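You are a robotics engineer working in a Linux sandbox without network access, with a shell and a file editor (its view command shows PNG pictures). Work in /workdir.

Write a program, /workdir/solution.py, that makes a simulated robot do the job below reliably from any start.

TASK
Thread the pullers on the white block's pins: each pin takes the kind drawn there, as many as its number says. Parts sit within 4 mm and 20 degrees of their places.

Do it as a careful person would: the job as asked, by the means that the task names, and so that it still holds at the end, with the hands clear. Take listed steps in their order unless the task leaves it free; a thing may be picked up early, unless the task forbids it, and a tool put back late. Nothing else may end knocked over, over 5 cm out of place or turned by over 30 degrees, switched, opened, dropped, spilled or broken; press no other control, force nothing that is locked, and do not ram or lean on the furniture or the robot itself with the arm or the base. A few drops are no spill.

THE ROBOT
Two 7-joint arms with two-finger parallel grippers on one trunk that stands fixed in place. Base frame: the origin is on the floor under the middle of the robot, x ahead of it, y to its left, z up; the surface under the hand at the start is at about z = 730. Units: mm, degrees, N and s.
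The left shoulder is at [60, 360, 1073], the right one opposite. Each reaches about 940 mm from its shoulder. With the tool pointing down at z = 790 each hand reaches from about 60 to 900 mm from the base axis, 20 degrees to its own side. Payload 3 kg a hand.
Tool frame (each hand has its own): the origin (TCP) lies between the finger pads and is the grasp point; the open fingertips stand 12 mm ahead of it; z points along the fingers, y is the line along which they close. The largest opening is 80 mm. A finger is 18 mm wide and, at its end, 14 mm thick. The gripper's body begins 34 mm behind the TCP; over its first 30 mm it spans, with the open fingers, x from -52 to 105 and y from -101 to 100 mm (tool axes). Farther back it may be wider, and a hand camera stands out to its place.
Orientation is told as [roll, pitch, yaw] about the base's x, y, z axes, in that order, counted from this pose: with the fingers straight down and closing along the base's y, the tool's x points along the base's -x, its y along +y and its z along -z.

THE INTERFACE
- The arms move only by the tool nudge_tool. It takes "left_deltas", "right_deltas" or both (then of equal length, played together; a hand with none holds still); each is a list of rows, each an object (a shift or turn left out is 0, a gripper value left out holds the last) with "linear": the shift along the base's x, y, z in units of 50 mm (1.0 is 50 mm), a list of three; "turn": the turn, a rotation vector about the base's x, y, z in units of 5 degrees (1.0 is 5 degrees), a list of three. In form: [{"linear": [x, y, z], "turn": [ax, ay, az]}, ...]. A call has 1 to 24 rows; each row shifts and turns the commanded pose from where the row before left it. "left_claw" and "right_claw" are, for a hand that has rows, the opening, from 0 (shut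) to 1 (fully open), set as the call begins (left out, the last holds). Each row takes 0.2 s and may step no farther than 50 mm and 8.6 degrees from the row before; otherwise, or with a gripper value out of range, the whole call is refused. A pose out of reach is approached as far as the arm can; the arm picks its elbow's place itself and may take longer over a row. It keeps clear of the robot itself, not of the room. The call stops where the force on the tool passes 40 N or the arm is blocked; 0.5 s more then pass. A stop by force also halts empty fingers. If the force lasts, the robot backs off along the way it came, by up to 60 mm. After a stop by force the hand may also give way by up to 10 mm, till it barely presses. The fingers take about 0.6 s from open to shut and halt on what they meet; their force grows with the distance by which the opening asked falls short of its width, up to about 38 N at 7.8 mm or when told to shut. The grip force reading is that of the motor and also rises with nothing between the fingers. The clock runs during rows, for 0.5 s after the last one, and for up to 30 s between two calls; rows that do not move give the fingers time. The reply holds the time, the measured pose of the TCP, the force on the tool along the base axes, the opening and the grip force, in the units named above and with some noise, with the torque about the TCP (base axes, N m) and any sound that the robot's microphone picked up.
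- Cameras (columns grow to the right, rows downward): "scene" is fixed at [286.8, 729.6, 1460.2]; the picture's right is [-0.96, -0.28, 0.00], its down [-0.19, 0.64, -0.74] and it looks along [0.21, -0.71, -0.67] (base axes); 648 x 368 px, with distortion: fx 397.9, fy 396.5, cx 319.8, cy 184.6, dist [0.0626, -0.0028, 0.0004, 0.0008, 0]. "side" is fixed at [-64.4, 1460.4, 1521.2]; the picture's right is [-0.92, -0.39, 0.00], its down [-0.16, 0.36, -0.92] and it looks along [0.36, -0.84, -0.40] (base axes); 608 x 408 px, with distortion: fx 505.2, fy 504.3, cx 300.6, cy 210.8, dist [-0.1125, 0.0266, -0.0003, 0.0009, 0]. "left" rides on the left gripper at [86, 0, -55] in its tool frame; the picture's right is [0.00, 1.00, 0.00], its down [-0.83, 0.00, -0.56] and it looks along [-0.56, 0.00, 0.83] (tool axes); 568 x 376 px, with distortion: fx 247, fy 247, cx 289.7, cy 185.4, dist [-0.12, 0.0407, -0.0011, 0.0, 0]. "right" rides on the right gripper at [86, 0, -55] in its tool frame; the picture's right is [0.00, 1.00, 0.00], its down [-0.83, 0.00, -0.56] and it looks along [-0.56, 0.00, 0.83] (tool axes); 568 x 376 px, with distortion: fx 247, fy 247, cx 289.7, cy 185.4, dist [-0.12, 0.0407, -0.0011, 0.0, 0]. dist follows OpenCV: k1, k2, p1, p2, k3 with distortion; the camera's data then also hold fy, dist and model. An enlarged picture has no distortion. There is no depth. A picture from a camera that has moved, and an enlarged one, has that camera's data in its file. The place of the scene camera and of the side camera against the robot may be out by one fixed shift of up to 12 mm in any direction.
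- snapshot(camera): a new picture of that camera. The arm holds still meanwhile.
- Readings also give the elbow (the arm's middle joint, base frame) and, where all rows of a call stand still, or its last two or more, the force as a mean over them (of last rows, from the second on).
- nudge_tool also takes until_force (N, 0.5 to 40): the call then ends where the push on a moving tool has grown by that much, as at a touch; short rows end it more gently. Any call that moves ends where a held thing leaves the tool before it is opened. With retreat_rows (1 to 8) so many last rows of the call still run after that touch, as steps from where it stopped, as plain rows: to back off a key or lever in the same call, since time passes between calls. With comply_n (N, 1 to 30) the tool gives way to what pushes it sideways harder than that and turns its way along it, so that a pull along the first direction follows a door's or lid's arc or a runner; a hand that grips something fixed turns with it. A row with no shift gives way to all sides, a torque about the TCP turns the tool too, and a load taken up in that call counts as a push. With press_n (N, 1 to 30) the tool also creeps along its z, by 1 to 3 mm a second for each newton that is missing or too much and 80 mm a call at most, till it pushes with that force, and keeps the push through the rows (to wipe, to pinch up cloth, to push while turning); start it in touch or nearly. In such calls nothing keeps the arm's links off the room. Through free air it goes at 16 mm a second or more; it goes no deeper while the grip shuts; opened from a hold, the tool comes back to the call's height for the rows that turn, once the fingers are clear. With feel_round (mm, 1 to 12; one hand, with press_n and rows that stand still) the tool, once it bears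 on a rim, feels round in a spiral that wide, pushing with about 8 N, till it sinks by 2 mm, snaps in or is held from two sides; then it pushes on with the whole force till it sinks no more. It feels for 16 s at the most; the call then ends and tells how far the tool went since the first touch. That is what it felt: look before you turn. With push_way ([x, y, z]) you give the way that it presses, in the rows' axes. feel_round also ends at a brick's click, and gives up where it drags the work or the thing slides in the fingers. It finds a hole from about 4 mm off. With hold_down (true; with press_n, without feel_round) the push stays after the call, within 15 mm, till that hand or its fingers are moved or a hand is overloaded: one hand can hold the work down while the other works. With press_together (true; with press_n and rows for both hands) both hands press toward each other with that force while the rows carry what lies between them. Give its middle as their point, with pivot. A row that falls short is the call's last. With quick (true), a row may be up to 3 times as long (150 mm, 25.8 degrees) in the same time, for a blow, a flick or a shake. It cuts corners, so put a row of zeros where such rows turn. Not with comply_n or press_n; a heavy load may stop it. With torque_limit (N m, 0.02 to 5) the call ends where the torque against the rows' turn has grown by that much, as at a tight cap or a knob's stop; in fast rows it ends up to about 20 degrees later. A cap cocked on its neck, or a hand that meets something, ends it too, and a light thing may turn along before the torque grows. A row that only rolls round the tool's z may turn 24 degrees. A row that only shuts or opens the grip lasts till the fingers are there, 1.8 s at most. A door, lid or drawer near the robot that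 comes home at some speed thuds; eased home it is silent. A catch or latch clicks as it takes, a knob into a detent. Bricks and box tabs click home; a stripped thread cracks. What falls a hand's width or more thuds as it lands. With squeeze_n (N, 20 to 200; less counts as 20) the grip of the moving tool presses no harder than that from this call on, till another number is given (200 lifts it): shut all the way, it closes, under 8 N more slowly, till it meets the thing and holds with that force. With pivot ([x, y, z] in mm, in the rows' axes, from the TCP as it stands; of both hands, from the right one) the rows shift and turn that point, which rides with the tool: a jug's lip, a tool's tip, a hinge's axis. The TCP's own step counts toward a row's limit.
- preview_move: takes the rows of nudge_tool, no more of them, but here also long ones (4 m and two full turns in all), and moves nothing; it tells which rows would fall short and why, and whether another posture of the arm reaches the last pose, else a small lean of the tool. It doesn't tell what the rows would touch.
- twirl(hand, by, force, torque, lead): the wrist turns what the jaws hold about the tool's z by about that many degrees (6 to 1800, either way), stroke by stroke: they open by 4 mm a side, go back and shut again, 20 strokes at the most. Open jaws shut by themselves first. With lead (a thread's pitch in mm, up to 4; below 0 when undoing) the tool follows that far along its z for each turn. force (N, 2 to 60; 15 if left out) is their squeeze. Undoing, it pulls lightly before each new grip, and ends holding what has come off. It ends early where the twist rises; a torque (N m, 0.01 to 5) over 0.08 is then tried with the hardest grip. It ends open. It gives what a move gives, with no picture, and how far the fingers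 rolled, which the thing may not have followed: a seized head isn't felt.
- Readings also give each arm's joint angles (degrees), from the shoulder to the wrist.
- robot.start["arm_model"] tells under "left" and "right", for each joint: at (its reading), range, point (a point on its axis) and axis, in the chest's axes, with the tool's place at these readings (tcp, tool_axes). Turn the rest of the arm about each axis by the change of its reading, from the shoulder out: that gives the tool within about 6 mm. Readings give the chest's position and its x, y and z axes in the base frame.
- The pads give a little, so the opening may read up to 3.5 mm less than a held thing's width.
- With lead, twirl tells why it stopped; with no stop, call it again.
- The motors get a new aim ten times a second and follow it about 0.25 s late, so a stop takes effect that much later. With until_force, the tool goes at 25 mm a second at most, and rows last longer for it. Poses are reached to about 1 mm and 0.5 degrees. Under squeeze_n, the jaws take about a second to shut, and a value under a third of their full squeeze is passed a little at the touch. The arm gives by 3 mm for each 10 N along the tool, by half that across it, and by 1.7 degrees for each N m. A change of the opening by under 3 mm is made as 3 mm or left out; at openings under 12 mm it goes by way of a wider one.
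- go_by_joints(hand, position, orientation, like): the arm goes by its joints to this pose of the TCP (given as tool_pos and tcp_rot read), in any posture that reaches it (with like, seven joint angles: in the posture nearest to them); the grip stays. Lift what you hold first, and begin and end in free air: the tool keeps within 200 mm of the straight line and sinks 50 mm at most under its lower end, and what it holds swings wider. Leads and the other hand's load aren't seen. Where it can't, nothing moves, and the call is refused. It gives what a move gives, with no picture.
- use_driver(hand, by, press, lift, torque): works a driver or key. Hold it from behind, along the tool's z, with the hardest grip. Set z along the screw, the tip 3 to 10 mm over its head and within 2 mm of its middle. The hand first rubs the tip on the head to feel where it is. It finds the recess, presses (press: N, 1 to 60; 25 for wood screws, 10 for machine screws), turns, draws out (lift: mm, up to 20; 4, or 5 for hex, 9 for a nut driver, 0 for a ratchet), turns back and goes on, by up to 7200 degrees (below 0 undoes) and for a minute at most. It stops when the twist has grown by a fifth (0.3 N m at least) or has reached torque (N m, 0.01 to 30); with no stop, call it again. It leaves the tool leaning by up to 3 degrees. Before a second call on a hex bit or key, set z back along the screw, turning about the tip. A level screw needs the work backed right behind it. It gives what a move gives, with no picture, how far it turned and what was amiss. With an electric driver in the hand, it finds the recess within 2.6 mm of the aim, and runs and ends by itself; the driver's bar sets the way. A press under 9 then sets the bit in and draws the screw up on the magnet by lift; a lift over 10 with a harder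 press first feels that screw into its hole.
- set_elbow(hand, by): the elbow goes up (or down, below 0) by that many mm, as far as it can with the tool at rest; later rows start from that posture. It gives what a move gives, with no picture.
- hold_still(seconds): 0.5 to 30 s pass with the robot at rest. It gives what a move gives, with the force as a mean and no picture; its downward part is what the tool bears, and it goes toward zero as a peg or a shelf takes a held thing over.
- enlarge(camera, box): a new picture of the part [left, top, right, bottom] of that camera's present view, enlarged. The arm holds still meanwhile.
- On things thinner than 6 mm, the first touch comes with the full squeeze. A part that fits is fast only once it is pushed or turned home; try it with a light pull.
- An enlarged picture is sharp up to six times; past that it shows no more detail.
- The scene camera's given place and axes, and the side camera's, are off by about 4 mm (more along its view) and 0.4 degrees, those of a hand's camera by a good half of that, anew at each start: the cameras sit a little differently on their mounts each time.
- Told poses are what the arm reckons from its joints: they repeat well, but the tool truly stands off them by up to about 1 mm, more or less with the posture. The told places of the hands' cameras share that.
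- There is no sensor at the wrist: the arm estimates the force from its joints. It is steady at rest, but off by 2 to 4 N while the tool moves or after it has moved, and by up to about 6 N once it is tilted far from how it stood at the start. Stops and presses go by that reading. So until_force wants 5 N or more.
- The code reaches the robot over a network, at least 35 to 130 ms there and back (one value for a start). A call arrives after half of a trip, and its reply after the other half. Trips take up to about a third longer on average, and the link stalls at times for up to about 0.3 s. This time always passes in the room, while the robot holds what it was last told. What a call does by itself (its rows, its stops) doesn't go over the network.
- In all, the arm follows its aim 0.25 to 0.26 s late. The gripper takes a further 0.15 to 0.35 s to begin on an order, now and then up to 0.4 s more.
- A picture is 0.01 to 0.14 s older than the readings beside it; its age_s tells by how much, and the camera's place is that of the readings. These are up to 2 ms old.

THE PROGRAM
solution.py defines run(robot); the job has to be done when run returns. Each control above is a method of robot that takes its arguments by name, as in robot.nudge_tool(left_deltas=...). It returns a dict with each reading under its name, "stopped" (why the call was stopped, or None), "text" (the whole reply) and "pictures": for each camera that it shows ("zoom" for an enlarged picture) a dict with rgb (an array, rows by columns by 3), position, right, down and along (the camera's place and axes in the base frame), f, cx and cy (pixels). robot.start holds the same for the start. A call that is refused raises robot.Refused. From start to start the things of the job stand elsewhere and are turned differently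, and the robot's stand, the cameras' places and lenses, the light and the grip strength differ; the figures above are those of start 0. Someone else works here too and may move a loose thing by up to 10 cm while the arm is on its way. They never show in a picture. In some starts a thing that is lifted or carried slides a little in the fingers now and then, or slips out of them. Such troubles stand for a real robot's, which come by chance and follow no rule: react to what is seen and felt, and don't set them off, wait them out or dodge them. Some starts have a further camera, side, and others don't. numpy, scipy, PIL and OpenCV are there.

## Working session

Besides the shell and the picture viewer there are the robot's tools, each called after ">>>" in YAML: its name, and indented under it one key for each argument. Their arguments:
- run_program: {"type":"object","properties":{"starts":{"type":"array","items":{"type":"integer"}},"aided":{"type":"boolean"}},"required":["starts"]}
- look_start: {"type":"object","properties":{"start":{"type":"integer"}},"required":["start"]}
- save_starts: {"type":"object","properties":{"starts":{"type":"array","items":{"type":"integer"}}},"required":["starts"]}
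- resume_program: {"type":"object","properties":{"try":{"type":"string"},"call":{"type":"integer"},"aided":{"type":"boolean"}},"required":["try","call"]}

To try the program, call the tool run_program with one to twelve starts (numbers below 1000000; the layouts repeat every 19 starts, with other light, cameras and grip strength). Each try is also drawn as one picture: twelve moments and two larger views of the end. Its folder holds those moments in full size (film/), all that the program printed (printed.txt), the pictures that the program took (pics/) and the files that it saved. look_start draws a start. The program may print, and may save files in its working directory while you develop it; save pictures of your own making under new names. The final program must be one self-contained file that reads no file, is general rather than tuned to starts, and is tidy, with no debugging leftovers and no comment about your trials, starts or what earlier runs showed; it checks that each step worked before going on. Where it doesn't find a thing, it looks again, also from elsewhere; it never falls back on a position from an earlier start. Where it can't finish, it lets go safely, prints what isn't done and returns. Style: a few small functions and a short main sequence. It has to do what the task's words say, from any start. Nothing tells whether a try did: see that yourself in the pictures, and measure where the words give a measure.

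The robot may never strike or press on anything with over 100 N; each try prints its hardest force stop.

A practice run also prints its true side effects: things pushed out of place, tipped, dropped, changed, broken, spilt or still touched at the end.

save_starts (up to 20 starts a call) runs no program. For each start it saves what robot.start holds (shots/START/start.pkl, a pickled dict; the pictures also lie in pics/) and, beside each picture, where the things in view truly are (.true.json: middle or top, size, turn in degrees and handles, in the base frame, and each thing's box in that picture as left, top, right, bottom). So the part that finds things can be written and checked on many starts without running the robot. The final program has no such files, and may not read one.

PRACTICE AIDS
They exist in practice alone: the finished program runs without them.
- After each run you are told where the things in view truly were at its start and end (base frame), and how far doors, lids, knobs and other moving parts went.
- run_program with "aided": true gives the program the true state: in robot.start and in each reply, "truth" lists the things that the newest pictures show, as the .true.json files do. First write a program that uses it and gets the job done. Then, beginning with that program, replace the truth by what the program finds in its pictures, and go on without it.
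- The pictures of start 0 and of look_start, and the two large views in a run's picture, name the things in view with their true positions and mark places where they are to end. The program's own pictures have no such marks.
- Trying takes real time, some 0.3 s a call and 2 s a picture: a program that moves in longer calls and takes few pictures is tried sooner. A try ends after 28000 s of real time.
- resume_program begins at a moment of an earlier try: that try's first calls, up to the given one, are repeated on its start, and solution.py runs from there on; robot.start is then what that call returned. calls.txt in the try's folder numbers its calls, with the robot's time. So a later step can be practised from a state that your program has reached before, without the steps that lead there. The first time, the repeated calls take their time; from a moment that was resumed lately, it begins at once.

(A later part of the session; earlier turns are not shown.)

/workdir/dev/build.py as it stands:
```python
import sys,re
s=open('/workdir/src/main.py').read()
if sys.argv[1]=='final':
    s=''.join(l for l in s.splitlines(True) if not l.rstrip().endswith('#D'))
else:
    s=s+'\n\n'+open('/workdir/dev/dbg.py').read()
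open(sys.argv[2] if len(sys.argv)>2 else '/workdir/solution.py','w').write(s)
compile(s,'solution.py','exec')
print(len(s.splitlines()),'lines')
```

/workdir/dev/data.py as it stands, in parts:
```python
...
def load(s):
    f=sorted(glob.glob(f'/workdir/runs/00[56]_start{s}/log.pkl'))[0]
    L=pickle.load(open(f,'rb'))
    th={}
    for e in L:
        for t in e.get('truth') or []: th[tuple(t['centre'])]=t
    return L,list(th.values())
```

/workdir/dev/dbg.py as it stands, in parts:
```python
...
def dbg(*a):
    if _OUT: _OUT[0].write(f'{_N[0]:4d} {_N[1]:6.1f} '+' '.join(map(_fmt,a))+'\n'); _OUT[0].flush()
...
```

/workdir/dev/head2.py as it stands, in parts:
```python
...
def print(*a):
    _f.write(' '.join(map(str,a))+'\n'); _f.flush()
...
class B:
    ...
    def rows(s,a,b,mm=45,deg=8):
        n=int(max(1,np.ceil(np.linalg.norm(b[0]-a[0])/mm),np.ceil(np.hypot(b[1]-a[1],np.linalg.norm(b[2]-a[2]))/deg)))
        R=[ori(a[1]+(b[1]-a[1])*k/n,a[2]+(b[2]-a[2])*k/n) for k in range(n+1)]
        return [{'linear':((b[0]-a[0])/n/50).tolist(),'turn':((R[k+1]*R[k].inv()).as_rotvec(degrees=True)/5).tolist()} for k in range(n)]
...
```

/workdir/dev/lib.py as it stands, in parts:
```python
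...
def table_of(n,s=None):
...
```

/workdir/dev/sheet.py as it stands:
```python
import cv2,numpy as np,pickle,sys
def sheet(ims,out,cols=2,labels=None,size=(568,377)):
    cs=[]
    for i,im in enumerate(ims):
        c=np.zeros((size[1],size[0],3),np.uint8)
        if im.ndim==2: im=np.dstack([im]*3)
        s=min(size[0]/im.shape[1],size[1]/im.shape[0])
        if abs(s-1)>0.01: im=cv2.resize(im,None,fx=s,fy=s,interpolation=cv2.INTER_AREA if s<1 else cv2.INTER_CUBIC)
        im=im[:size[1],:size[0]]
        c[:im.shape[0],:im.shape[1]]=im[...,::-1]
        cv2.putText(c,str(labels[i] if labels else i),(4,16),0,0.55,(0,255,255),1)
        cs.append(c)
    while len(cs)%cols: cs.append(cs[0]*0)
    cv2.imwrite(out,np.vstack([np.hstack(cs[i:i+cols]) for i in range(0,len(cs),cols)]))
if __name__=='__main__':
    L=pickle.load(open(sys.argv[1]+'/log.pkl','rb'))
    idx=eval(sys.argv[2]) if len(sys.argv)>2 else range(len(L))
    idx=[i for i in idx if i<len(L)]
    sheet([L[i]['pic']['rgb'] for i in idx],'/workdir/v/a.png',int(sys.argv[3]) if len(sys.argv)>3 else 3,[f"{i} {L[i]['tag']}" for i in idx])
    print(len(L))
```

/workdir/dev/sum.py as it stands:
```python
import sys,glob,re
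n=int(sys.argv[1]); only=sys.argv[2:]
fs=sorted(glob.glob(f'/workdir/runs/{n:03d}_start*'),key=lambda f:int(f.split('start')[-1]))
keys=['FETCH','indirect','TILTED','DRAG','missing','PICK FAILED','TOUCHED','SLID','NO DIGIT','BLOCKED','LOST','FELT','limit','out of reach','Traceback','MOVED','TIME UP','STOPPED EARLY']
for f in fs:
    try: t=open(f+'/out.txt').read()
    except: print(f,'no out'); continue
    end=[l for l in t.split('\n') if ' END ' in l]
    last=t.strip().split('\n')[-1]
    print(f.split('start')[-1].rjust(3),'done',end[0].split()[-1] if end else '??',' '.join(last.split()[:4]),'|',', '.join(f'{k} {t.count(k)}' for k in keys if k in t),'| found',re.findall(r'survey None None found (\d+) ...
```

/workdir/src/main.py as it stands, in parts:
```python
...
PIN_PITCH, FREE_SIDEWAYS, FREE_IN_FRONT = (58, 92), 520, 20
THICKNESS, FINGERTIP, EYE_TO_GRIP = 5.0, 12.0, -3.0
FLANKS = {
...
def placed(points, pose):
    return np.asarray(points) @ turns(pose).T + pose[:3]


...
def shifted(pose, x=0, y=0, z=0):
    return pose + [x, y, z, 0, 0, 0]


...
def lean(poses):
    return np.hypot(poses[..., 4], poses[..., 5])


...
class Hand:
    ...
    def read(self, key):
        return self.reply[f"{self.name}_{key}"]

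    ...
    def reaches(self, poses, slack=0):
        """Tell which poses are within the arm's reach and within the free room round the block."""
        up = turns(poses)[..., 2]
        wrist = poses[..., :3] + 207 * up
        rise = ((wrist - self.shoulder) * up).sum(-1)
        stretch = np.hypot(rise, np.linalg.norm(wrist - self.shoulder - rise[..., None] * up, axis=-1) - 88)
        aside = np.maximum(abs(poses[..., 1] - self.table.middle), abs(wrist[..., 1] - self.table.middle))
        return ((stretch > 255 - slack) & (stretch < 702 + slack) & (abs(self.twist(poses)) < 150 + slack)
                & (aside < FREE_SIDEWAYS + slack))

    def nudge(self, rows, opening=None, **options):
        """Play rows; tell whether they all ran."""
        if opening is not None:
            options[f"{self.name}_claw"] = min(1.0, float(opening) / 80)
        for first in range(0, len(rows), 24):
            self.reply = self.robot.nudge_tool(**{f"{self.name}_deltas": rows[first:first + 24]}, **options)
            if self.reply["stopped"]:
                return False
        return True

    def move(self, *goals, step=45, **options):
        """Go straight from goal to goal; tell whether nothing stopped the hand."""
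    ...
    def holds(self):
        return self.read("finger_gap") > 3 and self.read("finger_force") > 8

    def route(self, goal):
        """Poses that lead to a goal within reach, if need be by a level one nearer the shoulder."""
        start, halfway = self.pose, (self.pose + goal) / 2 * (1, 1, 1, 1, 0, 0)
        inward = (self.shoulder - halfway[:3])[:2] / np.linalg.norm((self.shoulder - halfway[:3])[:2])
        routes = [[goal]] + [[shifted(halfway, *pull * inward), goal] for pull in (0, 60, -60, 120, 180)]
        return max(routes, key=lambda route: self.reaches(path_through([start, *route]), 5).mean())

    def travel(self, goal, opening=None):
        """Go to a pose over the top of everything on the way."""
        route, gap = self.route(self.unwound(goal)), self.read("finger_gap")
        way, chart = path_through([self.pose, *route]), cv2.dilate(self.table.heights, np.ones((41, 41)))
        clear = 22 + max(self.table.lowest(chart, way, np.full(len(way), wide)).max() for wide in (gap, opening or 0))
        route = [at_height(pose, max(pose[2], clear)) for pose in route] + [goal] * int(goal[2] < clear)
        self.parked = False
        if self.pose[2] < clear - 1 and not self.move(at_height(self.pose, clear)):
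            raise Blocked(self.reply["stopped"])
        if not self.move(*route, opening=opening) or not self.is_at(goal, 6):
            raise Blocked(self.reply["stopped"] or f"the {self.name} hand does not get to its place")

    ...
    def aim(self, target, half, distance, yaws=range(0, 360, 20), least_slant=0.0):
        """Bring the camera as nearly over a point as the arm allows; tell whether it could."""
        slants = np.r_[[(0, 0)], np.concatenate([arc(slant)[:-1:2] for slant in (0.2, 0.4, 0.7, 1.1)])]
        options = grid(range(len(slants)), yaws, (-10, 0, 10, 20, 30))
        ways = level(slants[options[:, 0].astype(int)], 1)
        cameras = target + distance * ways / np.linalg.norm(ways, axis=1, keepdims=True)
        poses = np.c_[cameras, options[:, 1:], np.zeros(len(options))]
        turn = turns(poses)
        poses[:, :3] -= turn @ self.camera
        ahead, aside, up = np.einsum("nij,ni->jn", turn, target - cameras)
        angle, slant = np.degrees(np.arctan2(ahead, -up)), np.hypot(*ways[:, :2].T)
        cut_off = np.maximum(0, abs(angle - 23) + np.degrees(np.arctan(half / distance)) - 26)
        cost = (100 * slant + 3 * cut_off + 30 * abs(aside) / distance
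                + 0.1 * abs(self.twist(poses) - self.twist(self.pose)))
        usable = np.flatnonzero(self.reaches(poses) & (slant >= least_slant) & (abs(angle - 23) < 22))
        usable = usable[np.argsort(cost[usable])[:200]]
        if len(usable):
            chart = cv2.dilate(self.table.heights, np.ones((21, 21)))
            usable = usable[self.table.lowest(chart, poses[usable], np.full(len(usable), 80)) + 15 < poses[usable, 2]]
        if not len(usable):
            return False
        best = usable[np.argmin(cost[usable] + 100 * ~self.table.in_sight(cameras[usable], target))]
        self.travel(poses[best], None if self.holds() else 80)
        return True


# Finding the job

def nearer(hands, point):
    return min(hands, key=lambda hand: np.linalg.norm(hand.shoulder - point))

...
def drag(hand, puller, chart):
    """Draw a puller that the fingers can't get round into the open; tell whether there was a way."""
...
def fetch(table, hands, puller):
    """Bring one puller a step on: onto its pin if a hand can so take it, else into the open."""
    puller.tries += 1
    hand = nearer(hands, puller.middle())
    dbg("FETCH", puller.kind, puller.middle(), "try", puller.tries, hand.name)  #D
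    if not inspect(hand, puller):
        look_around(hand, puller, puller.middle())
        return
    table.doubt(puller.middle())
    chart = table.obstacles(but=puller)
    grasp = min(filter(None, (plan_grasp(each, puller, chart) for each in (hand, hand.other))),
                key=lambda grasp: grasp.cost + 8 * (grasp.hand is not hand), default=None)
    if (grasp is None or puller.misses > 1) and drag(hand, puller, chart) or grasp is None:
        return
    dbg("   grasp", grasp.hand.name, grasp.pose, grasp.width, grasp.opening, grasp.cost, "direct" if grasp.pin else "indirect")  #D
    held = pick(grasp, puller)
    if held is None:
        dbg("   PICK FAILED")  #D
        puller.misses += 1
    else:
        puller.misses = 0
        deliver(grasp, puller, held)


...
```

```bash
cd /workdir; python3 - <<'EOF'
s=open('src/main.py').read()
def rep(a,b,n=1):
    global s
    assert s.count(a)==n,(a,s.count(a))
    s=s.replace(a,b)
rep('''    def nudge(self, rows, opening=None, **options):
        """Play rows; tell whether they all ran."""
        if opening is not None:
            options[f"{self.name}_claw"] = min(1.0, float(opening) / 80)
        for first in range(0, len(rows), 24):
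            self.reply = self.robot.nudge_tool(**{f"{self.name}_deltas": rows[first:first + 24]}, **options)
            if self.reply["stopped"]:
                return False
        return True
''','''    def raise_elbow(self):
        """Bring the elbow back over the arm once it has swung out to a side."""
        wrist, elbow = placed((0, 0, WRIST), self.pose) - self.shoulder, self.read("elbow") - self.shoulder
        if abs(np.cross(wrist, elbow)[2]) > 30 * np.hypot(*wrist[:2]):
            before = self.read("elbow")  #D
            self.reply = self.robot.set_elbow(hand=self.name, by=100)
            dbg("    elbow", self.name, np.array(before), np.array(self.read("elbow")), self.pose)  #D

    def nudge(self, rows, opening=None, in_air=False, **options):
        """Play rows, in free air a few at a time with an eye on the elbow; tell whether they all ran."""
        if opening is not None:
            options[f"{self.name}_claw"] = min(1.0, float(opening) / 80)
        for part in np.array_split(rows, (len(rows) - 1) // (12 if in_air else 24) + 1):
            self.reply = self.robot.nudge_tool(**{f"{self.name}_deltas": list(part)}, **options)
            if self.reply["stopped"]:
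                return False
            if in_air:
                self.raise_elbow()
        return True
''')
rep("wrist = poses[..., :3] + 207 * up","wrist = poses[..., :3] + WRIST * up")
rep("THICKNESS, FINGERTIP, EYE_TO_GRIP = 5.0, 12.0, -3.0","THICKNESS, FINGERTIP, EYE_TO_GRIP, WRIST = 5.0, 12.0, -3.0, 207.0")
rep('''        """Poses that lead to a goal within reach, if need be by a level one nearer the shoulder."""
        start, halfway = self.pose, (self.pose + goal) / 2 * (1, 1, 1, 1, 0, 0)
        inward = (self.shoulder - halfway[:3])[:2] / np.linalg.norm((self.shoulder - halfway[:3])[:2])
        routes = [[goal]] + [[shifted(halfway, *pull * inward), goal] for pull in (0, 60, -60, 120, 180)]
''','''        """Poses within reach that lead to a goal, with the tool upright for any long turn."""
        start = self.pose
        upright = np.linspace(start, goal, 9)[[1, 7]] * (1, 1, 1, 1, 0, 0)
        inward = (self.shoulder - upright.mean(0)[:3])[:2]
        routes = [[*shifted(upright, *pull * inward / np.linalg.norm(inward)), goal] for pull in (0, 60, -60, 120, 180)]
        routes.insert(len(routes) * int(abs(goal[3] - start[3]) > 40 and lean(start) + lean(goal) > 5), [goal])
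''')
rep("self.move(*route, opening=opening) or","self.move(*route, opening=opening, in_air=True) or")
rep('''        self.travel(poses[best], None if self.holds() else 80)
        return True
''','''        try:
            self.travel(poses[best], None if self.holds() else 80)
        except Blocked as trouble:
            print(f"A look was given up: {trouble}")
            dbg("   BLOCKED AIM", trouble, self.pose, poses[best])  #D
            return False
        return True
''')
rep('''    if (grasp is None or puller.misses > 1) and drag(hand, puller, chart) or grasp is None:
        return
''','''    shaky = grasp is None or puller.misses > 1 or (grasp.cost > 50 and puller.tries < 3 and lean(puller.pose) == 0)
    if (shaky and drag(hand, puller, chart)) or grasp is None:
        return
''')
open('src/main.py','w').write(s)
l=open('dev/sum.py').read()
l=l.replace("'MOVED',","'MOVED','elbow ','drag stopped',").replace("' '.join(last.split()[:4])","' '.join(last.split()[:7])")
open('dev/sum.py','w').write(l)
EOF
python3 - <<'EOF'
import json,glob
for s in range(19):
    T=[t for f in glob.glob(f'/workdir/shots/{s}/pics/*true.json') for t in json.load(open(f))['things'] if t['name'].startswith('long') and abs(t['yaw']-84)<2]
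    print(s,(T[0]['centre'][0]+108,T[0]['centre'][1]+346) if T else None,end='; ')
EOF
python3 dev/build.py dev; OMP_NUM_THREADS=1 python3 - <<'EOF'
import sys; sys.path.insert(0,'/workdir/dev')
from lib import *
t,hands=table_of(13,9)
h=hands[1]; print(h.pose); print(h.route(np.array([742,-322,1030,178,21,0.]))); print(h.route(np.array([642,-322,1030,8,21,0.])))
print(list(np.array_split([{'a':1},{}]*7,2)[0]))
EOF
```

```text
0 (640.0, -75.0); 1 (540.0, -125.0); 2 (640.0, -25.0); 3 (640.0, -75.0); 4 (640.0, 75.0); 5 (590.0, -25.0); 6 (590.0, 25.0); 7 (590.0, -125.0); 8 (590.0, -25.0); 9 (690.0, -125.0); 10 (640.0, -75.0); 11 (670.0, -75.0); 12 (640.0, -25.0); 13 (590.0, 25.0); 14 (640.0, -125.0); 15 (690.0, 25.0); 16 (590.0, -75.0); 17 (590.0, 25.0); 18 (590.0, 25.0); 1334 lines
[ 448.8 -294.1 1050.1   -0.     0.     0. ]
[array([ 485.45, -297.59, 1047.59,   22.25,    0.  ,    0.  ]), array([ 705.35, -318.51, 1032.51,  155.75,    0.  ,    0.  ]), array([ 742., -322., 1030.,  178.,   21.,    0.])]
[array([ 642., -322., 1030.,    8.,   21.,    0.])]
[{'a': 1}, {}, {'a': 1}, {}, {'a': 1}, {}, {'a': 1}]
```

>>> run_program:
  starts: [3,4,7,9,10,11,12,13,14,15]
  aided: true

```text
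start 3: the program ran to its end; ended at 1236 s after 850 calls; force stops 1, the hardest at 40 N; side effects: none; picture: runs/015_start3/film.png
truly, at the start (base frame, mm): ribbed bag puller middle [790.0, 239.0, 732.0], turned -102.0 degrees; ribbed bag puller middle [518.0, 219.0, 745.0], turned -173.0 degrees; ribbed bag puller middle [486.0, -301.0, 745.0], turned -151.0 degrees; ribbed bag puller middle [529.0, 294.0, 745.0], turned -9.0 degrees; ribbed bag puller middle [487.0, -390.0, 745.0], turned -177.0 degrees; ribbed bag puller middle [727.0, -421.0, 745.0], turned 90.0 degrees; ribbed bag puller middle [785.0, 152.0, 738.0], turned 48.0 degrees; ribbed bag puller middle [781.0, -150.0, 738.0], turned -72.0 degrees; teardrop bag puller middle [528.0, 173.0, 745.0], turned 102.0 degrees; teardrop bag puller middle [510.0, -138.0, 741.0], turned 125.0 degrees; teardrop bag puller middle [686.0, -392.0, 745.0], turned -130.0 degrees; teardrop bag puller middle [585.0, 141.0, 745.0], turned -117.0 degrees; teardrop bag puller middle [473.0, 4.0, 741.0], turned 81.0 degrees; teardrop bag puller middle [466.0, 148.0, 745.0], turned 21.0 degrees; long bag puller middle [727.0, -329.0, 745.0], turned 82.0 degrees; long bag puller middle [532.0, -421.0, 745.0], turned 84.0 degrees
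truly, at the end (base frame, mm): ribbed bag puller middle [582.0, 19.0, 796.0], turned -91.0 degrees; ribbed bag puller middle [583.0, 18.0, 791.0], turned -91.0 degrees; ribbed bag puller middle [582.0, -165.0, 796.0], turned -89.0 degrees; ribbed bag puller middle [582.0, -73.0, 791.0], turned -90.0 degrees; ribbed bag puller middle [583.0, -166.0, 791.0], turned -89.0 degrees; ribbed bag puller middle [583.0, -166.0, 786.0], turned -89.0 degrees; ribbed bag puller middle [583.0, 19.0, 786.0], turned -91.0 degrees; ribbed bag puller middle [583.0, -72.0, 786.0], turned -90.0 degrees; teardrop bag puller middle [639.0, 19.0, 786.0], turned -91.0 degrees; teardrop bag puller middle [640.0, -165.0, 791.0], turned -90.0 degrees; teardrop bag puller middle [641.0, -165.0, 796.0], turned -90.0 degrees; teardrop bag puller middle [640.0, 19.0, 791.0], turned -91.0 degrees; teardrop bag puller middle [641.0, -165.0, 786.0], turned -90.0 degrees; teardrop bag puller middle [640.0, -73.0, 786.0], turned -90.0 degrees; long bag puller middle [699.0, -80.0, 786.0], turned -90.0 degrees; long bag puller middle [699.0, -172.0, 786.0], turned -89.0 degrees

start 4: the program ran to its end; ended at 1341 s after 880 calls; force stops 1, the hardest at 40 N; side effects: none; picture: runs/015_start4/film.png
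truly, at the start (base frame, mm): ribbed bag puller middle [861.0, 332.0, 732.0], turned 74.0 degrees; ribbed bag puller middle [428.0, 107.0, 738.0], turned -41.0 degrees; ribbed bag puller middle [629.0, -271.0, 745.0], turned -98.0 degrees; ribbed bag puller middle [521.0, 419.0, 745.0], turned 59.0 degrees; ribbed bag puller middle [575.0, -295.0, 745.0], turned -43.0 degrees; ribbed bag puller middle [788.0, -235.0, 737.0], turned -49.0 degrees; ribbed bag puller middle [730.0, 405.0, 745.0], turned 145.0 degrees; ribbed bag puller middle [796.0, -304.0, 732.0], turned 15.0 degrees; teardrop bag puller middle [648.0, 306.0, 745.0], turned -177.0 degrees; teardrop bag puller middle [485.0, -79.0, 741.0], turned -15.0 degrees; teardrop bag puller middle [698.0, -307.0, 745.0], turned -148.0 degrees; teardrop bag puller middle [424.0, 174.0, 737.0], turned -47.0 degrees; teardrop bag puller middle [503.0, 115.0, 741.0], turned 142.0 degrees; teardrop bag puller middle [579.0, 324.0, 745.0], turned -73.0 degrees; long bag puller middle [727.0, -179.0, 745.0], turned 82.0 degrees; long bag puller middle [532.0, -271.0, 745.0], turned 84.0 degrees
truly, at the end (base frame, mm): ribbed bag puller middle [583.0, 170.0, 791.0], turned -90.0 degrees; ribbed bag puller middle [582.0, 169.0, 786.0], turned -90.0 degrees; ribbed bag puller middle [582.0, -15.0, 791.0], turned -90.0 degrees; ribbed bag puller middle [582.0, 78.0, 791.0], turned -90.0 degrees; ribbed bag puller middle [583.0, -15.0, 786.0], turned -90.0 degrees; ribbed bag puller middle [582.0, 77.0, 786.0], turned -91.0 degrees; ribbed bag puller middle [582.0, 169.0, 796.0], turned -90.0 degrees; teardrop bag puller middle [639.0, 169.0, 791.0], turned -90.0 degrees; teardrop bag puller middle [641.0, -14.0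, 791.0], turned -90.0 degrees; teardrop bag puller middle [641.0, 77.0, 786.0], turned -86.0 degrees; teardrop bag puller middle [640.0, -15.0, 786.0], turned -93.0 degrees; teardrop bag puller middle [640.0, 169.0, 786.0], turned -90.0 degrees; long bag puller middle [699.0, -21.0, 786.0], turned -90.0 degrees; long bag puller middle [483.0, 421.0, 745.0], turned 90.0 degrees; long bag puller middle [719.0, 311.0, 745.0], turned 94.0 degrees; long bag puller middle [513.0, -177.0, 745.0], turned -121.0 degrees
Threading was cut short: the right hand does not get to its place
Threading was cut short: the right hand does not get to its place
Threading was cut short: the right hand does not get to its place
Threading was cut short: the right hand does not get to its place
Threading was cut short: the right hand does not get to its place
Threading was cut short: the right hand does not get to its place
Threading was cut short: the right hand does not get to its place
Threading was cut short: the right hand does not get to its place
Threading was cut short: the right hand does not get to its place
Threading was cut short: the right hand does not get to its place
Threading was cut short: the right hand does not get to its place
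A move was cut short: stopped in row 10 (right hand): the arm was blocked; the commanded pose is now the measured one
Stopped early: stopped in row 10 (right hand): the arm was blocked; the commanded pose is now the measured one
The right hand did not get to its rest: the right hand does not get to its place
Not done: a pin for long pullers holds 0 of 3.
Not done: a pin for long pullers holds 0 of 2.

start 7: the program ran to its end; ended at 1161 s after 828 calls; force stops 1, the hardest at 40 N; side effects: none; picture: runs/015_start7/film.png
truly, at the start (base frame, mm): ribbed bag puller middle [629.0, 118.0, 745.0], turned -142.0 degrees; ribbed bag puller middle [433.0, -20.0, 741.0], turned -84.0 degrees; ribbed bag puller middle [653.0, -563.0, 738.0], turned -65.0 degrees; ribbed bag puller middle [484.0, 277.0, 745.0], turned -167.0 degrees; ribbed bag puller middle [451.0, -286.0, 741.0], turned -97.0 degrees; ribbed bag puller middle [607.0, -503.0, 745.0], turned 55.0 degrees; ribbed bag puller middle [671.0, 183.0, 745.0], turned 135.0 degrees; ribbed bag puller middle [628.0, -379.0, 745.0], turned -87.0 degrees; teardrop bag puller middle [467.0, -152.0, 741.0], turned -101.0 degrees; teardrop bag puller middle [422.0, -89.0, 741.0], turned 47.0 degrees; teardrop bag puller middle [754.0, -420.0, 732.0], turned -88.0 degrees; teardrop bag puller middle [570.0, 79.0, 745.0], turned 15.0 degrees; teardrop bag puller middle [586.0, 315.0, 737.0], turned -62.0 degrees; teardrop bag puller middle [402.0, -175.0, 741.0], turned -135.0 degrees; long bag puller middle [677.0, -379.0, 745.0], turned 82.0 degrees; long bag puller middle [482.0, -471.0, 745.0], turned 84.0 degrees
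truly, at the end (base frame, mm): ribbed bag puller middle [532.0, -32.0, 786.0], turned -89.0 degrees; ribbed bag puller middle [533.0, -31.0, 791.0], turned -89.0 degrees; ribbed bag puller middle [532.0, -215.0, 791.0], turned -90.0 degrees; ribbed bag puller middle [532.0, -123.0, 791.0], turned -90.0 degrees; ribbed bag puller middle [532.0, -123.0, 786.0], turned -90.0 degrees; ribbed bag puller middle [533.0, -215.0, 786.0], turned -90.0 degrees; ribbed bag puller middle [533.0, -31.0, 796.0], turned -90.0 degrees; ribbed bag puller middle [532.0, -215.0, 796.0], turned -90.0 degrees; teardrop bag puller middle [590.0, -214.0, 796.0], turned -90.0 degrees; teardrop bag puller middle [589.0, -215.0, 786.0], turned -90.0 degrees; teardrop bag puller middle [591.0, -123.0, 786.0], turned -90.0 degrees; teardrop bag puller middle [591.0, -31.0, 791.0], turned -89.0 degrees; teardrop bag puller middle [591.0, -30.0, 786.0], turned -90.0 degrees; teardrop bag puller middle [590.0, -214.0, 791.0], turned -91.0 degrees; long bag puller middle [647.0, -130.0, 786.0], turned -92.0 degrees; long bag puller middle [648.0, -222.0, 786.0], turned -91.0 degrees

start 9: the program ran to its end; ended at 1196 s after 830 calls; force stops 1, the hardest at 40 N; side effects: none; picture: runs/015_start9/film.png
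truly, at the start (base frame, mm): ribbed bag puller middle [791.0, 96.0, 745.0], turned 153.0 degrees; ribbed bag puller middle [523.0, 156.0, 745.0], turned 116.0 degrees; ribbed bag puller middle [524.0, -443.0, 745.0], turned -132.0 degrees; ribbed bag puller middle [554.0, 312.0, 738.0], turned 139.0 degrees; ribbed bag puller middle [519.0, -385.0, 745.0], turned 116.0 degrees; ribbed bag puller middle [729.0, -462.0, 745.0], turned -53.0 degrees; ribbed bag puller middle [789.0, 150.0, 745.0], turned -157.0 degrees; ribbed bag puller middle [840.0, -335.0, 732.0], turned -120.0 degrees; teardrop bag puller middle [502.0, -57.0, 741.0], turned -121.0 degrees; teardrop bag puller middle [584.0, -400.0, 745.0], turned 84.0 degrees; teardrop bag puller middle [849.0, -456.0, 732.0], turned -15.0 degrees; teardrop bag puller middle [472.0, 261.0, 732.0], turned -78.0 degrees; teardrop bag puller middle [475.0, -140.0, 738.0], turned 39.0 degrees; teardrop bag puller middle [515.0, 18.0, 741.0], turned 164.0 degrees; long bag puller middle [777.0, -379.0, 745.0], turned 82.0 degrees; long bag puller middle [582.0, -471.0, 745.0], turned 84.0 degrees
truly, at the end (base frame, mm): ribbed bag puller middle [633.0, -32.0, 786.0], turned -90.0 degrees; ribbed bag puller middle [634.0, -31.0, 791.0], turned -88.0 degrees; ribbed bag puller middle [633.0, -216.0, 791.0], turned -90.0 degrees; ribbed bag puller middle [633.0, -123.0, 791.0], turned -90.0 degrees; ribbed bag puller middle [633.0, -216.0, 796.0], turned -90.0 degrees; ribbed bag puller middle [632.0, -214.0, 786.0], turned -90.0 degrees; ribbed bag puller middle [633.0, -32.0, 796.0], turned -90.0 degrees; ribbed bag puller middle [632.0, -124.0, 786.0], turned -89.0 degrees; teardrop bag puller middle [690.0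, -215.0, 791.0], turned -91.0 degrees; teardrop bag puller middle [691.0, -214.0, 796.0], turned -91.0 degrees; teardrop bag puller middle [692.0, -122.0, 786.0], turned -90.0 degrees; teardrop bag puller middle [691.0, -31.0, 786.0], turned -90.0 degrees; teardrop bag puller middle [690.0, -30.0, 791.0], turned -94.0 degrees; teardrop bag puller middle [690.0, -215.0, 786.0], turned -91.0 degrees; long bag puller middle [749.0, -129.0, 786.0], turned -90.0 degrees; long bag puller middle [750.0, -221.0, 786.0], turned -90.0 degrees

start 10: the program ran to its end; ended at 1416 s after 933 calls; force stops 0; side effects: none; picture: runs/015_start10/film.png
truly, at the start (base frame, mm): ribbed bag puller middle [740.0, 138.0, 745.0], turned 104.0 degrees; ribbed bag puller middle [548.0, 154.0, 745.0], turned -131.0 degrees; ribbed bag puller middle [426.0, -369.0, 732.0], turned -91.0 degrees; ribbed bag puller middle [597.0, 315.0, 745.0], turned -162.0 degrees; ribbed bag puller middle [520.0, -297.0, 745.0], turned -98.0 degrees; ribbed bag puller middle [715.0, -414.0, 745.0], turned -97.0 degrees; ribbed bag puller middle [790.0, 183.0, 737.0], turned -10.0 degrees; ribbed bag puller middle [785.0, -62.0, 738.0], turned -133.0 degrees; teardrop bag puller middle [501.0, -11.0, 741.0], turned -146.0 degrees; teardrop bag puller middle [477.0, -201.0, 741.0], turned -3.0 degrees; teardrop bag puller middle [777.0, -176.0, 740.0], turned 56.0 degrees; teardrop bag puller middle [607.0, 235.0, 745.0], turned 165.0 degrees; teardrop bag puller middle [500.0, -122.0, 741.0], turned -148.0 degrees; teardrop bag puller middle [421.0, -13.0, 732.0], turned -68.0 degrees; long bag puller middle [727.0, -329.0, 745.0], turned 82.0 degrees; long bag puller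 middle [532.0, -421.0, 745.0], turned 84.0 degrees
truly, at the end (base frame, mm): ribbed bag puller middle [583.0, 19.0, 786.0], turned -91.0 degrees; ribbed bag puller middle [583.0, 20.0, 791.0], turned -93.0 degrees; ribbed bag puller middle [583.0, -164.0, 791.0], turned -90.0 degrees; ribbed bag puller middle [583.0, -72.0, 786.0], turned -90.0 degrees; ribbed bag puller middle [582.0, -164.0, 796.0], turned -90.0 degrees; ribbed bag puller middle [581.0, -164.0, 786.0], turned -90.0 degrees; ribbed bag puller middle [583.0, 20.0, 796.0], turned -90.0 degrees; ribbed bag puller middle [583.0, -72.0, 791.0], turned -90.0 degrees; teardrop bag puller middle [641.0, -72.0, 786.0], turned -91.0 degrees; teardrop bag puller middle [641.0, -164.0, 786.0], turned -92.0 degrees; teardrop bag puller middle [642.0, -164.0, 796.0], turned -89.0 degrees; teardrop bag puller middle [639.0, 21.0, 786.0], turned -90.0 degrees; teardrop bag puller middle [641.0, -163.0, 791.0], turned -89.0 degrees; teardrop bag puller middle [640.0, 19.0, 791.0], turned -91.0 degrees; long bag puller middle [699.0, -78.0, 791.0], turned -90.0 degrees; long bag puller middle [699.0, -170.0, 786.0], turned -90.0 degrees

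start 11: the program ran to its end; ended at 1708 s after 1247 calls; force stops 0; side effects: none; picture: runs/015_start11/film.png
truly, at the start (base frame, mm): ribbed bag puller middle [843.0, 178.0, 732.0], turned -157.0 degrees; ribbed bag puller middle [626.0, 128.0, 745.0], turned 14.0 degrees; ribbed bag puller middle [619.0, -454.0, 745.0], turned -18.0 degrees; ribbed bag puller middle [577.0, 290.0, 745.0], turned 110.0 degrees; ribbed bag puller middle [762.0, -515.0, 732.0], turned 27.0 degrees; ribbed bag puller middle [832.0, -314.0, 732.0], turned 80.0 degrees; ribbed bag puller middle [762.0, 299.0, 745.0], turned -168.0 degrees; ribbed bag puller middle [712.0, -364.0, 745.0], turned -16.0 degrees; teardrop bag puller middle [497.0, -98.0, 741.0], turned -164.0 degrees; teardrop bag puller middle [488.0, -421.0, 745.0], turned 90.0 degrees; teardrop bag puller middle [833.0, -193.0, 732.0], turned 151.0 degrees; teardrop bag puller middle [543.0, 356.0, 739.0], turned 7.0 degrees; teardrop bag puller middle [626.0, 248.0, 745.0], turned 77.0 degrees; teardrop bag puller middle [512.0, 64.0, 741.0], turned 11.0 degrees; long bag puller middle [757.0, -329.0, 745.0], turned 82.0 degrees; long bag puller middle [562.0, -421.0, 745.0], turned 84.0 degrees
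truly, at the end (base frame, mm): ribbed bag puller middle [843.0, 178.0, 732.0], turned -157.0 degrees; ribbed bag puller middle [612.0, 19.0, 786.0], turned -90.0 degrees; ribbed bag puller middle [612.0, -164.0, 786.0], turned -89.0 degrees; ribbed bag puller middle [612.0, 19.0, 791.0], turned -90.0 degrees; ribbed bag puller middle [612.0, -164.0, 791.0], turned -90.0 degrees; ribbed bag puller middle [613.0, -72.0, 786.0], turned -90.0 degrees; ribbed bag puller middle [613.0, 20.0, 796.0], turned -90.0 degrees; ribbed bag puller middle [612.0, -164.0, 796.0], turned -90.0 degrees; teardrop bag puller middle [670.0, -164.0, 786.0], turned -89.0 degrees; teardrop bag puller middle [671.0, -164.0, 791.0], turned -90.0 degrees; teardrop bag puller middle [833.0, -193.0, 732.0], turned 151.0 degrees; teardrop bag puller middle [670.0, 20.0, 791.0], turned -91.0 degrees; teardrop bag puller middle [671.0, 20.0, 786.0], turned -88.0 degrees; teardrop bag puller middle [671.0, -72.0, 786.0], turned -88.0 degrees; long bag puller middle [728.0, -79.0, 791.0], turned -91.0 degrees; long bag puller middle [729.0, -170.0, 786.0], turned -89.0 degrees
Not done: a pin for teardrop pullers holds 2 of 3.
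Not done: a pin for ribbed pullers holds 1 of 2.

start 12: the program ran to its end; ended at 1211 s after 835 calls; force stops 0; side effects: none; picture: runs/015_start12/film.png
truly, at the start (base frame, mm): ribbed bag puller middle [770.0, -22.0, 741.0], turned -63.0 degrees; ribbed bag puller middle [580.0, 298.0, 745.0], turned -70.0 degrees; ribbed bag puller middle [535.0, -242.0, 745.0], turned -146.0 degrees; ribbed bag puller middle [581.0, 176.0, 745.0], turned 158.0 degrees; ribbed bag puller middle [635.0, -423.0, 745.0], turned 19.0 degrees; ribbed bag puller middle [804.0, -265.0, 732.0], turned 93.0 degrees; ribbed bag puller middle [842.0, 227.0, 732.0], turned -106.0 degrees; ribbed bag puller middle [658.0, -333.0, 745.0], turned 169.0 degrees; teardrop bag puller middle [430.0, 50.0, 739.0], turned -176.0 degrees; teardrop bag puller middle [506.0, -83.0, 741.0], turned -112.0 degrees; teardrop bag puller middle [730.0, -359.0, 745.0], turned 23.0 degrees; teardrop bag puller middle [503.0, 185.0, 745.0], turned -34.0 degrees; teardrop bag puller middle [611.0, 350.0, 745.0], turned -174.0 degrees; teardrop bag puller middle [467.0, 110.0, 741.0], turned 153.0 degrees; long bag puller middle [727.0, -279.0, 745.0], turned 82.0 degrees; long bag puller middle [532.0, -371.0, 745.0], turned 84.0 degrees
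truly, at the end (base frame, mm): ribbed bag puller middle [582.0, -22.0, 791.0], turned -90.0 degrees; ribbed bag puller middle [582.0, 70.0, 796.0], turned -90.0 degrees; ribbed bag puller middle [581.0, -22.0, 786.0], turned -90.0 degrees; ribbed bag puller middle [582.0, 69.0, 786.0], turned -90.0 degrees; ribbed bag puller middle [582.0, -115.0, 786.0], turned -90.0 degrees; ribbed bag puller middle [582.0, -114.0, 796.0], turned -91.0 degrees; ribbed bag puller middle [583.0, 69.0, 791.0], turned -89.0 degrees; ribbed bag puller middle [582.0, -114.0, 791.0], turned -90.0 degrees; teardrop bag puller middle [641.0, -22.0, 786.0], turned -91.0 degrees; teardrop bag puller middle [641.0, -114.0, 791.0], turned -89.0 degrees; teardrop bag puller middle [641.0, -115.0, 796.0], turned -89.0 degrees; teardrop bag puller middle [641.0, 70.0, 791.0], turned -91.0 degrees; teardrop bag puller middle [641.0, 69.0, 786.0], turned -91.0 degrees; teardrop bag puller middle [641.0, -114.0, 786.0], turned -89.0 degrees; long bag puller middle [699.0, -28.0, 786.0], turned -90.0 degrees; long bag puller middle [698.0, -122.0, 786.0], turned -90.0 degrees

start 13: the program ran to its end; ended at 1107 s after 750 calls; force stops 0; side effects: none; picture: runs/015_start13/film.png
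truly, at the start (base frame, mm): ribbed bag puller middle [786.0, 297.0, 732.0], turned 179.0 degrees; ribbed bag puller middle [450.0, 270.0, 745.0], turned 126.0 degrees; ribbed bag puller middle [580.0, -304.0, 745.0], turned -101.0 degrees; ribbed bag puller middle [524.0, 233.0, 745.0], turned 19.0 degrees; ribbed bag puller middle [529.0, -309.0, 745.0], turned 172.0 degrees; ribbed bag puller middle [749.0, -262.0, 732.0], turned -96.0 degrees; ribbed bag puller middle [733.0, 406.0, 732.0], turned -94.0 degrees; ribbed bag puller middle [710.0, 100.0, 741.0], turned -99.0 degrees; teardrop bag puller middle [416.0, 32.0, 741.0], turned -142.0 degrees; teardrop bag puller middle [445.0, -67.0, 741.0], turned -56.0 degrees; teardrop bag puller middle [628.0, -321.0, 745.0], turned -97.0 degrees; teardrop bag puller middle [516.0, 303.0, 745.0], turned 30.0 degrees; teardrop bag puller middle [519.0, 355.0, 745.0], turned 86.0 degrees; teardrop bag puller middle [401.0, 148.0, 741.0], turned 42.0 degrees; long bag puller middle [677.0, -229.0, 745.0], turned 82.0 degrees; long bag puller middle [482.0, -321.0, 745.0], turned 84.0 degrees
truly, at the end (base frame, mm): ribbed bag puller middle [533.0, 120.0, 796.0], turned -90.0 degrees; ribbed bag puller middle [533.0, 120.0, 786.0], turned -90.0 degrees; ribbed bag puller middle [532.0, -64.0, 791.0], turned -90.0 degrees; ribbed bag puller middle [531.0, 27.0, 786.0], turned -90.0 degrees; ribbed bag puller middle [532.0, -64.0, 786.0], turned -89.0 degrees; ribbed bag puller middle [532.0, -64.0, 796.0], turned -90.0 degrees; ribbed bag puller middle [531.0, 27.0, 791.0], turned -90.0 degrees; ribbed bag puller middle [533.0, 120.0, 791.0], turned -90.0 degrees; teardrop bag puller middle [591.0, -63.0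, 786.0], turned -90.0 degrees; teardrop bag puller middle [591.0, -64.0, 791.0], turned -90.0 degrees; teardrop bag puller middle [590.0, -64.0, 796.0], turned -90.0 degrees; teardrop bag puller middle [590.0, 119.0, 791.0], turned -91.0 degrees; teardrop bag puller middle [590.0, 119.0, 786.0], turned -91.0 degrees; teardrop bag puller middle [590.0, 27.0, 786.0], turned -90.0 degrees; long bag puller middle [649.0, 21.0, 786.0], turned -90.0 degrees; long bag puller middle [648.0, -71.0, 786.0], turned -90.0 degrees

start 14: the program ran to its end; ended at 1271 s after 833 calls; force stops 0; side effects: none; picture: runs/015_start14/film.png
truly, at the start (base frame, mm): ribbed bag puller middle [658.0, 132.0, 745.0], turned -90.0 degrees; ribbed bag puller middle [630.0, 267.0, 745.0], turned -161.0 degrees; ribbed bag puller middle [591.0, -523.0, 745.0], turned -157.0 degrees; ribbed bag puller middle [580.0, 309.0, 732.0], turned -178.0 degrees; ribbed bag puller middle [492.0, -284.0, 741.0], turned 178.0 degrees; ribbed bag puller middle [782.0, -500.0, 732.0], turned -90.0 degrees; ribbed bag puller middle [680.0, 72.0, 745.0], turned 170.0 degrees; ribbed bag puller middle [673.0, -336.0, 745.0], turned 108.0 degrees; teardrop bag puller middle [485.0, 155.0, 745.0], turned -73.0 degrees; teardrop bag puller middle [471.0, -372.0, 745.0], turned -175.0 degrees; teardrop bag puller middle [787.0, -413.0, 732.0], turned 101.0 degrees; teardrop bag puller middle [494.0, -92.0, 741.0], turned -166.0 degrees; teardrop bag puller middle [528.0, 101.0, 745.0], turned 88.0 degrees; teardrop bag puller middle [607.0, 116.0, 745.0], turned 130.0 degrees; long bag puller middle [727.0, -379.0, 745.0], turned 82.0 degrees; long bag puller middle [532.0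, -471.0, 745.0], turned 84.0 degrees
truly, at the end (base frame, mm): ribbed bag puller middle [581.0, -30.0, 786.0], turned -90.0 degrees; ribbed bag puller middle [583.0, -30.0, 796.0], turned -90.0 degrees; ribbed bag puller middle [583.0, -215.0, 786.0], turned -90.0 degrees; ribbed bag puller middle [582.0, -123.0, 791.0], turned -90.0 degrees; ribbed bag puller middle [583.0, -122.0, 786.0], turned -90.0 degrees; ribbed bag puller middle [582.0, -216.0, 791.0], turned -90.0 degrees; ribbed bag puller middle [581.0, -30.0, 791.0], turned -90.0 degrees; ribbed bag puller middle [583.0, -215.0, 796.0], turned -90.0 degrees; teardrop bag puller middle [640.0, -30.0, 786.0], turned -90.0 degrees; teardrop bag puller middle [640.0, -214.0, 796.0], turned -89.0 degrees; teardrop bag puller middle [641.0, -121.0, 786.0], turned -90.0 degrees; teardrop bag puller middle [641.0, -213.0, 791.0], turned -90.0 degrees; teardrop bag puller middle [640.0, -30.0, 791.0], turned -91.0 degrees; teardrop bag puller middle [641.0, -213.0, 786.0], turned -89.0 degrees; long bag puller middle [699.0, -128.0, 786.0], turned -90.0 degrees; long bag puller middle [699.0, -220.0, 786.0], turned -89.0 degrees

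start 15: the program ran to its end; ended at 1398 s after 939 calls; force stops 0; side effects: none; picture: runs/015_start15/film.png
truly, at the start (base frame, mm): ribbed bag puller middle [880.0, 367.0, 732.0], turned -114.0 degrees; ribbed bag puller middle [542.0, 150.0, 741.0], turned 32.0 degrees; ribbed bag puller middle [555.0, -56.0, 741.0], turned 47.0 degrees; ribbed bag puller middle [527.0, 252.0, 745.0], turned -139.0 degrees; ribbed bag puller middle [482.0, -130.0, 739.0], turned 114.0 degrees; ribbed bag puller middle [857.0, -344.0, 732.0], turned -129.0 degrees; ribbed bag puller middle [828.0, 111.0, 740.0], turned -51.0 degrees; ribbed bag puller middle [788.0, -362.0, 745.0], turned 179.0 degrees; teardrop bag puller middle [584.0, 384.0, 745.0], turned 49.0 degrees; teardrop bag puller middle [571.0, -199.0, 745.0], turned -97.0 degrees; teardrop bag puller middle [856.0, -202.0, 732.0], turned -169.0 degrees; teardrop bag puller middle [539.0, 72.0, 741.0], turned -55.0 degrees; teardrop bag puller middle [478.0, 404.0, 732.0], turned 99.0 degrees; teardrop bag puller middle [646.0, 296.0, 745.0], turned -167.0 degrees; long bag puller middle [777.0, -229.0, 745.0], turned 82.0 degrees; long bag puller middle [582.0, -321.0, 745.0], turned 84.0 degrees
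truly, at the end (base frame, mm): ribbed bag puller middle [632.0, 28.0, 786.0], turned -91.0 degrees; ribbed bag puller middle [631.0, 120.0, 791.0], turned -90.0 degrees; ribbed bag puller middle [632.0, 119.0, 786.0], turned -90.0 degrees; ribbed bag puller middle [632.0, 119.0, 796.0], turned -91.0 degrees; ribbed bag puller middle [632.0, -64.0, 796.0], turned -89.0 degrees; ribbed bag puller middle [632.0, -64.0, 791.0], turned -90.0 degrees; ribbed bag puller middle [828.0, 111.0, 739.0], turned -51.0 degrees; ribbed bag puller middle [632.0, -64.0, 786.0], turned -90.0 degrees; teardrop bag puller middle [691.0, 120.0, 786.0], turned -88.0 degrees; teardrop bag puller middle [690.0, -64.0, 791.0], turned -90.0 degrees; teardrop bag puller middle [691.0, -63.0, 796.0], turned -90.0 degrees; teardrop bag puller middle [690.0, -64.0, 786.0], turned -90.0 degrees; teardrop bag puller middle [690.0, 27.0, 786.0], turned -90.0 degrees; teardrop bag puller middle [689.0, 120.0, 791.0], turned -89.0 degrees; long bag puller middle [747.0, 113.0, 786.0], turned -91.0 degrees; long bag puller middle [749.0, -71.0, 786.0], turned -90.0 degrees
Not done: a pin for ribbed pullers holds 1 of 2.
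```

```bash
cd /workdir; python3 dev/sum.py 15
```

```text
  3 done 20 850 1235.5 cpu 35.17 elbows -452.00 395.10 | FETCH 34, indirect 10, TILTED 2, DRAG 4, limit 2, out of reach 65, elbow  130, drag stopped 1 | found ['20']
  4 done 15 880 1341.3 cpu 34.07 elbows -405.00 491.00 | FETCH 37, indirect 9, TILTED 3, DRAG 2, BLOCKED 12, limit 1, out of reach 67, elbow  108, STOPPED EARLY 1 | found ['20']
  7 done 20 828 1161.2 cpu 32.47 elbows -477.10 407.20 | FETCH 32, indirect 12, TILTED 3, limit 1, out of reach 67, elbow  134 | found ['20']
  9 done 20 830 1195.9 cpu 34.51 elbows -475.00 382.10 | FETCH 32, indirect 10, TILTED 3, DRAG 2, limit 2, out of reach 71, elbow  142, drag stopped 1 | found ['20']
 10 done 20 933 1415.6 cpu 36.59 elbows -441.00 435.00 | FETCH 39, indirect 11, TILTED 3, DRAG 7, missing 1, out of reach 72, elbow  144 | found ['20']
 11 done 18 1247 1708.2 cpu 82.98 elbows -466.00 414.90 | FETCH 74, indirect 11, TILTED 22, DRAG 21, missing 25, PICK FAILED 3, out of reach 125, elbow  250 | found ['21', '5', '7']
 12 done 20 835 1211.0 cpu 32.67 elbows -437.00 419.00 | FETCH 32, indirect 11, TILTED 2, PICK FAILED 1, TOUCHED 1, out of reach 60, elbow  120 | found ['20']
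 13 done 20 750 1107.4 cpu 31.43 elbows -411.10 450.00 | FETCH 28, indirect 7, missing 1, out of reach 75, elbow  150 | found ['21']
 14 done 20 833 1270.9 cpu 32.47 elbows -484.90 451.80 | FETCH 33, indirect 11, TILTED 1, DRAG 2, out of reach 73, elbow  146 | found ['20']
 15 done 19 939 1397.6 cpu 54.18 elbows -442.00 441.10 | FETCH 41, indirect 10, TILTED 13, DRAG 12, LOST 1, out of reach 87, elbow  174 | found ['20', '2', '3']
```

```bash
cd /workdir
f(){ grep -v "   found\|pin \|set_elbow" $1; }
f runs/015_start4/out.txt | grep -n -m1 BLOCKED | cut -c1-20; f runs/015_start4/out.txt | awk '/BLOCKED/{c++} c==0{a[NR%9]=$0} c==1&&!d{for(i=NR-8;i<NR;i++)print a[i%9]; print; d=1}' | cut -c1-260; f runs/015_start4/out.txt | tail -n 12 | cut -c1-330
```

```text
285: 676  994.7    B
 658  965.6 FETCH long [695.7 -181.1 745.5] try 2 right
 661  968.0   #105 above long [708.9 -198.7 743.0 121.8 0.0 0.0] score 0.71 ground 0.00
 661  968.0    grasp right [710.5 -201.2 755.0 301.8 0.0 0.0] 13.96 21.96 13.11 direct
 665  976.6     elbow right [309.9 -244.1 1248.1] [317.9 -272.9 1253.0] [708.8 -199.5 804.6 -57.9 0.2 0.2]
 666  976.6   #106 hover long [710.1 -198.9 743.0 121.6 0.0 0.0] score 0.84 by [1.1 -0.3 -0.2]
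 670  983.8    shut 12.90 13.96 31.20 [-0.1 -0.8 0.5 -0.2 -0.1 -0.1]
 675  992.0     elbow right [256.0 -260.9 1315.0] [256.0 -259.9 1315.0] [542.0 -12.4 843.6 56.5 0.1 0.2]
 676  994.7     ! nudge_tool right hand out of reach, approached as far as the arm can: row 8 (row 8: the arm is stretched; short by 11.0 mm and 1.0 degrees) [691.6, 142.5, 846.3] [-0.1, 0.1, 88.7] [34.2, 76.6, 15.2, 28.3, -15.3, 75.9, -47.1]
 676  994.7    BLOCKED the right hand does not get to its place [691.6 142.5 846.3 88.7 0.1 -0.1] 12.90
 864 1310.9   #126 hover long [575.2 -196.3 743.0 242.4 0.0 0.0] score 0.87 by [-0.2 -0.1 0.3]
 870 1319.6    shut 12.90 13.96 31.00 [-0.4 0.3 0.9 0.0 -0.2 0.3]
 874 1327.3     ! nudge_tool right hand out of reach, approached as far as the arm can: row 9 (row 9: the arm is stretched; short by 10.0 mm and 0.0 degrees) [691.8, 142.8, 846.7] [0.0, -0.2, 89.5] [37.5, 78.1, 3.8, 24.6, -3.7, 77.2, -50.3]
 874 1327.3    BLOCKED the right hand does not get to its place [691.8 142.8 846.7 89.5 -0.2 0.0] 12.90
 874 1327.3    set down [577.1 -192.8 755.9 59.8 -0.2 0.3] [576.0 -195.7 743.0 -120.0 0.0 0.0]
 875 1331.5     ! nudge_tool stopped in row 10 (right hand): the arm was blocked; the commanded pose is now the measured one [671.7, 127.9, 846.2] [2.6, 2.0, 88.8] [38.4, 88.5, 3.6, 5.1, -3.5, 89.8, -50.1]
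 875 1331.5    BLOCKED IN LOOP stopped in row 10 (right hand): the arm was blocked; the commanded pose is now the measured one [459.6 526.2 1052.6 0.0 -0.4 0.0] [671.7 127.9 846.2 88.8 2.0 2.6]
 875 1331.5    STOPPED EARLY stopped in row 10 (right hand): the arm was blocked; the commanded pose is now the measured one
 875 1331.5 END [(3, 3), (3, 3), (1, 1), (2, 2), (0, 3), (1, 1), (3, 3), (2, 2), (0, 2)] 15
 879 1340.5     ! nudge_tool right hand out of reach, approached as far as the arm can: row 1 (row 1: joint 4 at its end (1 is at the shoulder); short by 42.0 mm and 4.0 degrees) [672.7, 128.4, 844.9] [2.6, 2.0, 88.8] [38.3, 87.9, 3.6, 6.2, -3.4, 89.2, -50.1]
 880 1341.3     ! nudge_tool right hand out of reach, approached as far as the arm can: row 1 (row 1: joint 4 at its end (1 is at the shoulder); short by 42.0 mm and 6.0 degrees) [672.7, 127.4, 845.7] [2.6, 2.0, 88.3] [38.2, 88.2, 3.6, 5.5, -3.4, 89.5, -49.7]
 880 1341.3 cpu 34.07 elbows -405.00 491.00
```

```bash
cd /workdir; grep -A6 "FETCH ribbed \[84\|FETCH teardrop \[83" runs/015_start11/out.txt | grep -v "elbow\|^--" | cut -c1-170 | sed -n '1,9p'; echo ...; grep -h "block None" runs/015_start1[15]/out.txt | cut -c1-200; grep -A5 "FETCH ribbed \[82" runs/015_start15/out.txt | grep -v "elbow\|^--" | cut -c1-170 | sed -n '1,5p'; grep -h "FETCH" runs/015_start11/out.txt | awk '{print $4,$5,$6}' | cut -c1-24 | sed 's/\.[0-9]//g' | sort | uniq -c | sort -rn | head -5
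```

```text
 214  315.0 FETCH ribbed [847.9 -322.4 732.5] try 3 right
 219  323.5   #25 above ribbed [844.2 -336.2 730.0 79.9 0.0 0.0] score 0.69 ground 0.00
 219  323.5    grasp right [847.3 -319.2 744.8 79.9 -24.0 0.0] 15.00 23.00 42.98 indirect
 223  330.9   #26 hover ribbed [844.1 -336.5 730.0 79.9 0.0 0.0] score 0.80 by [-0.1 -0.3 -0.0]
 228  339.1    shut 13.70 15.00 37.90 [1.0 -0.3 0.7 -0.0 -0.1 0.0]
 308  460.6 FETCH ribbed [840.2 160.3 789.9] try 1 left
 311  464.6   #40 missing ribbed [851.9 165.7 784.0 207.8 -14.9 15.0]
 317  470.5   #41 follow None [669.2 -73.7 0.0 0.0 0.0 0.0] score 0.71 by [-0.3 0.2 0.0]
 320  473.7 FETCH ribbed [840.5 173.3 785.2] try 1 left
...
   6    6.1   #0 block None [666.1 -73.3 0.0 0.0 0.0 0.0] score 0.74 card [806.9 -36.3 0.0 0.5 0.0 0.0] card_score 0.36
   7    9.1   #0 block None [688.4 24.5 0.0 0.0 0.0 0.0] score 0.66 card [898.5 89.4 0.0 -8.5 0.0 0.0] card_score 0.43
 242  375.6 FETCH ribbed [827.1 112.3 739.0] try 1 left
 245  378.9   #31 above ribbed [819.4 122.5 739.0 308.6 0.0 0.0] score 0.61 ground 9.00
 249  382.7   #32 inspect ribbed [818.0 122.5 740.3 309.5 15.1 -17.3] score 0.71 floor 739.00 flat 0.52 off 0.95 chose TILTED
 249  382.7    DRAG none
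 249  382.7 FETCH ribbed [827.6 112.0 738.9] try 2 left
      4 teardrop [833 -189
      3 teardrop [834 -188
      3 teardrop [832 -189
      3 ribbed [840 180
      2 teardrop [833 -190
```

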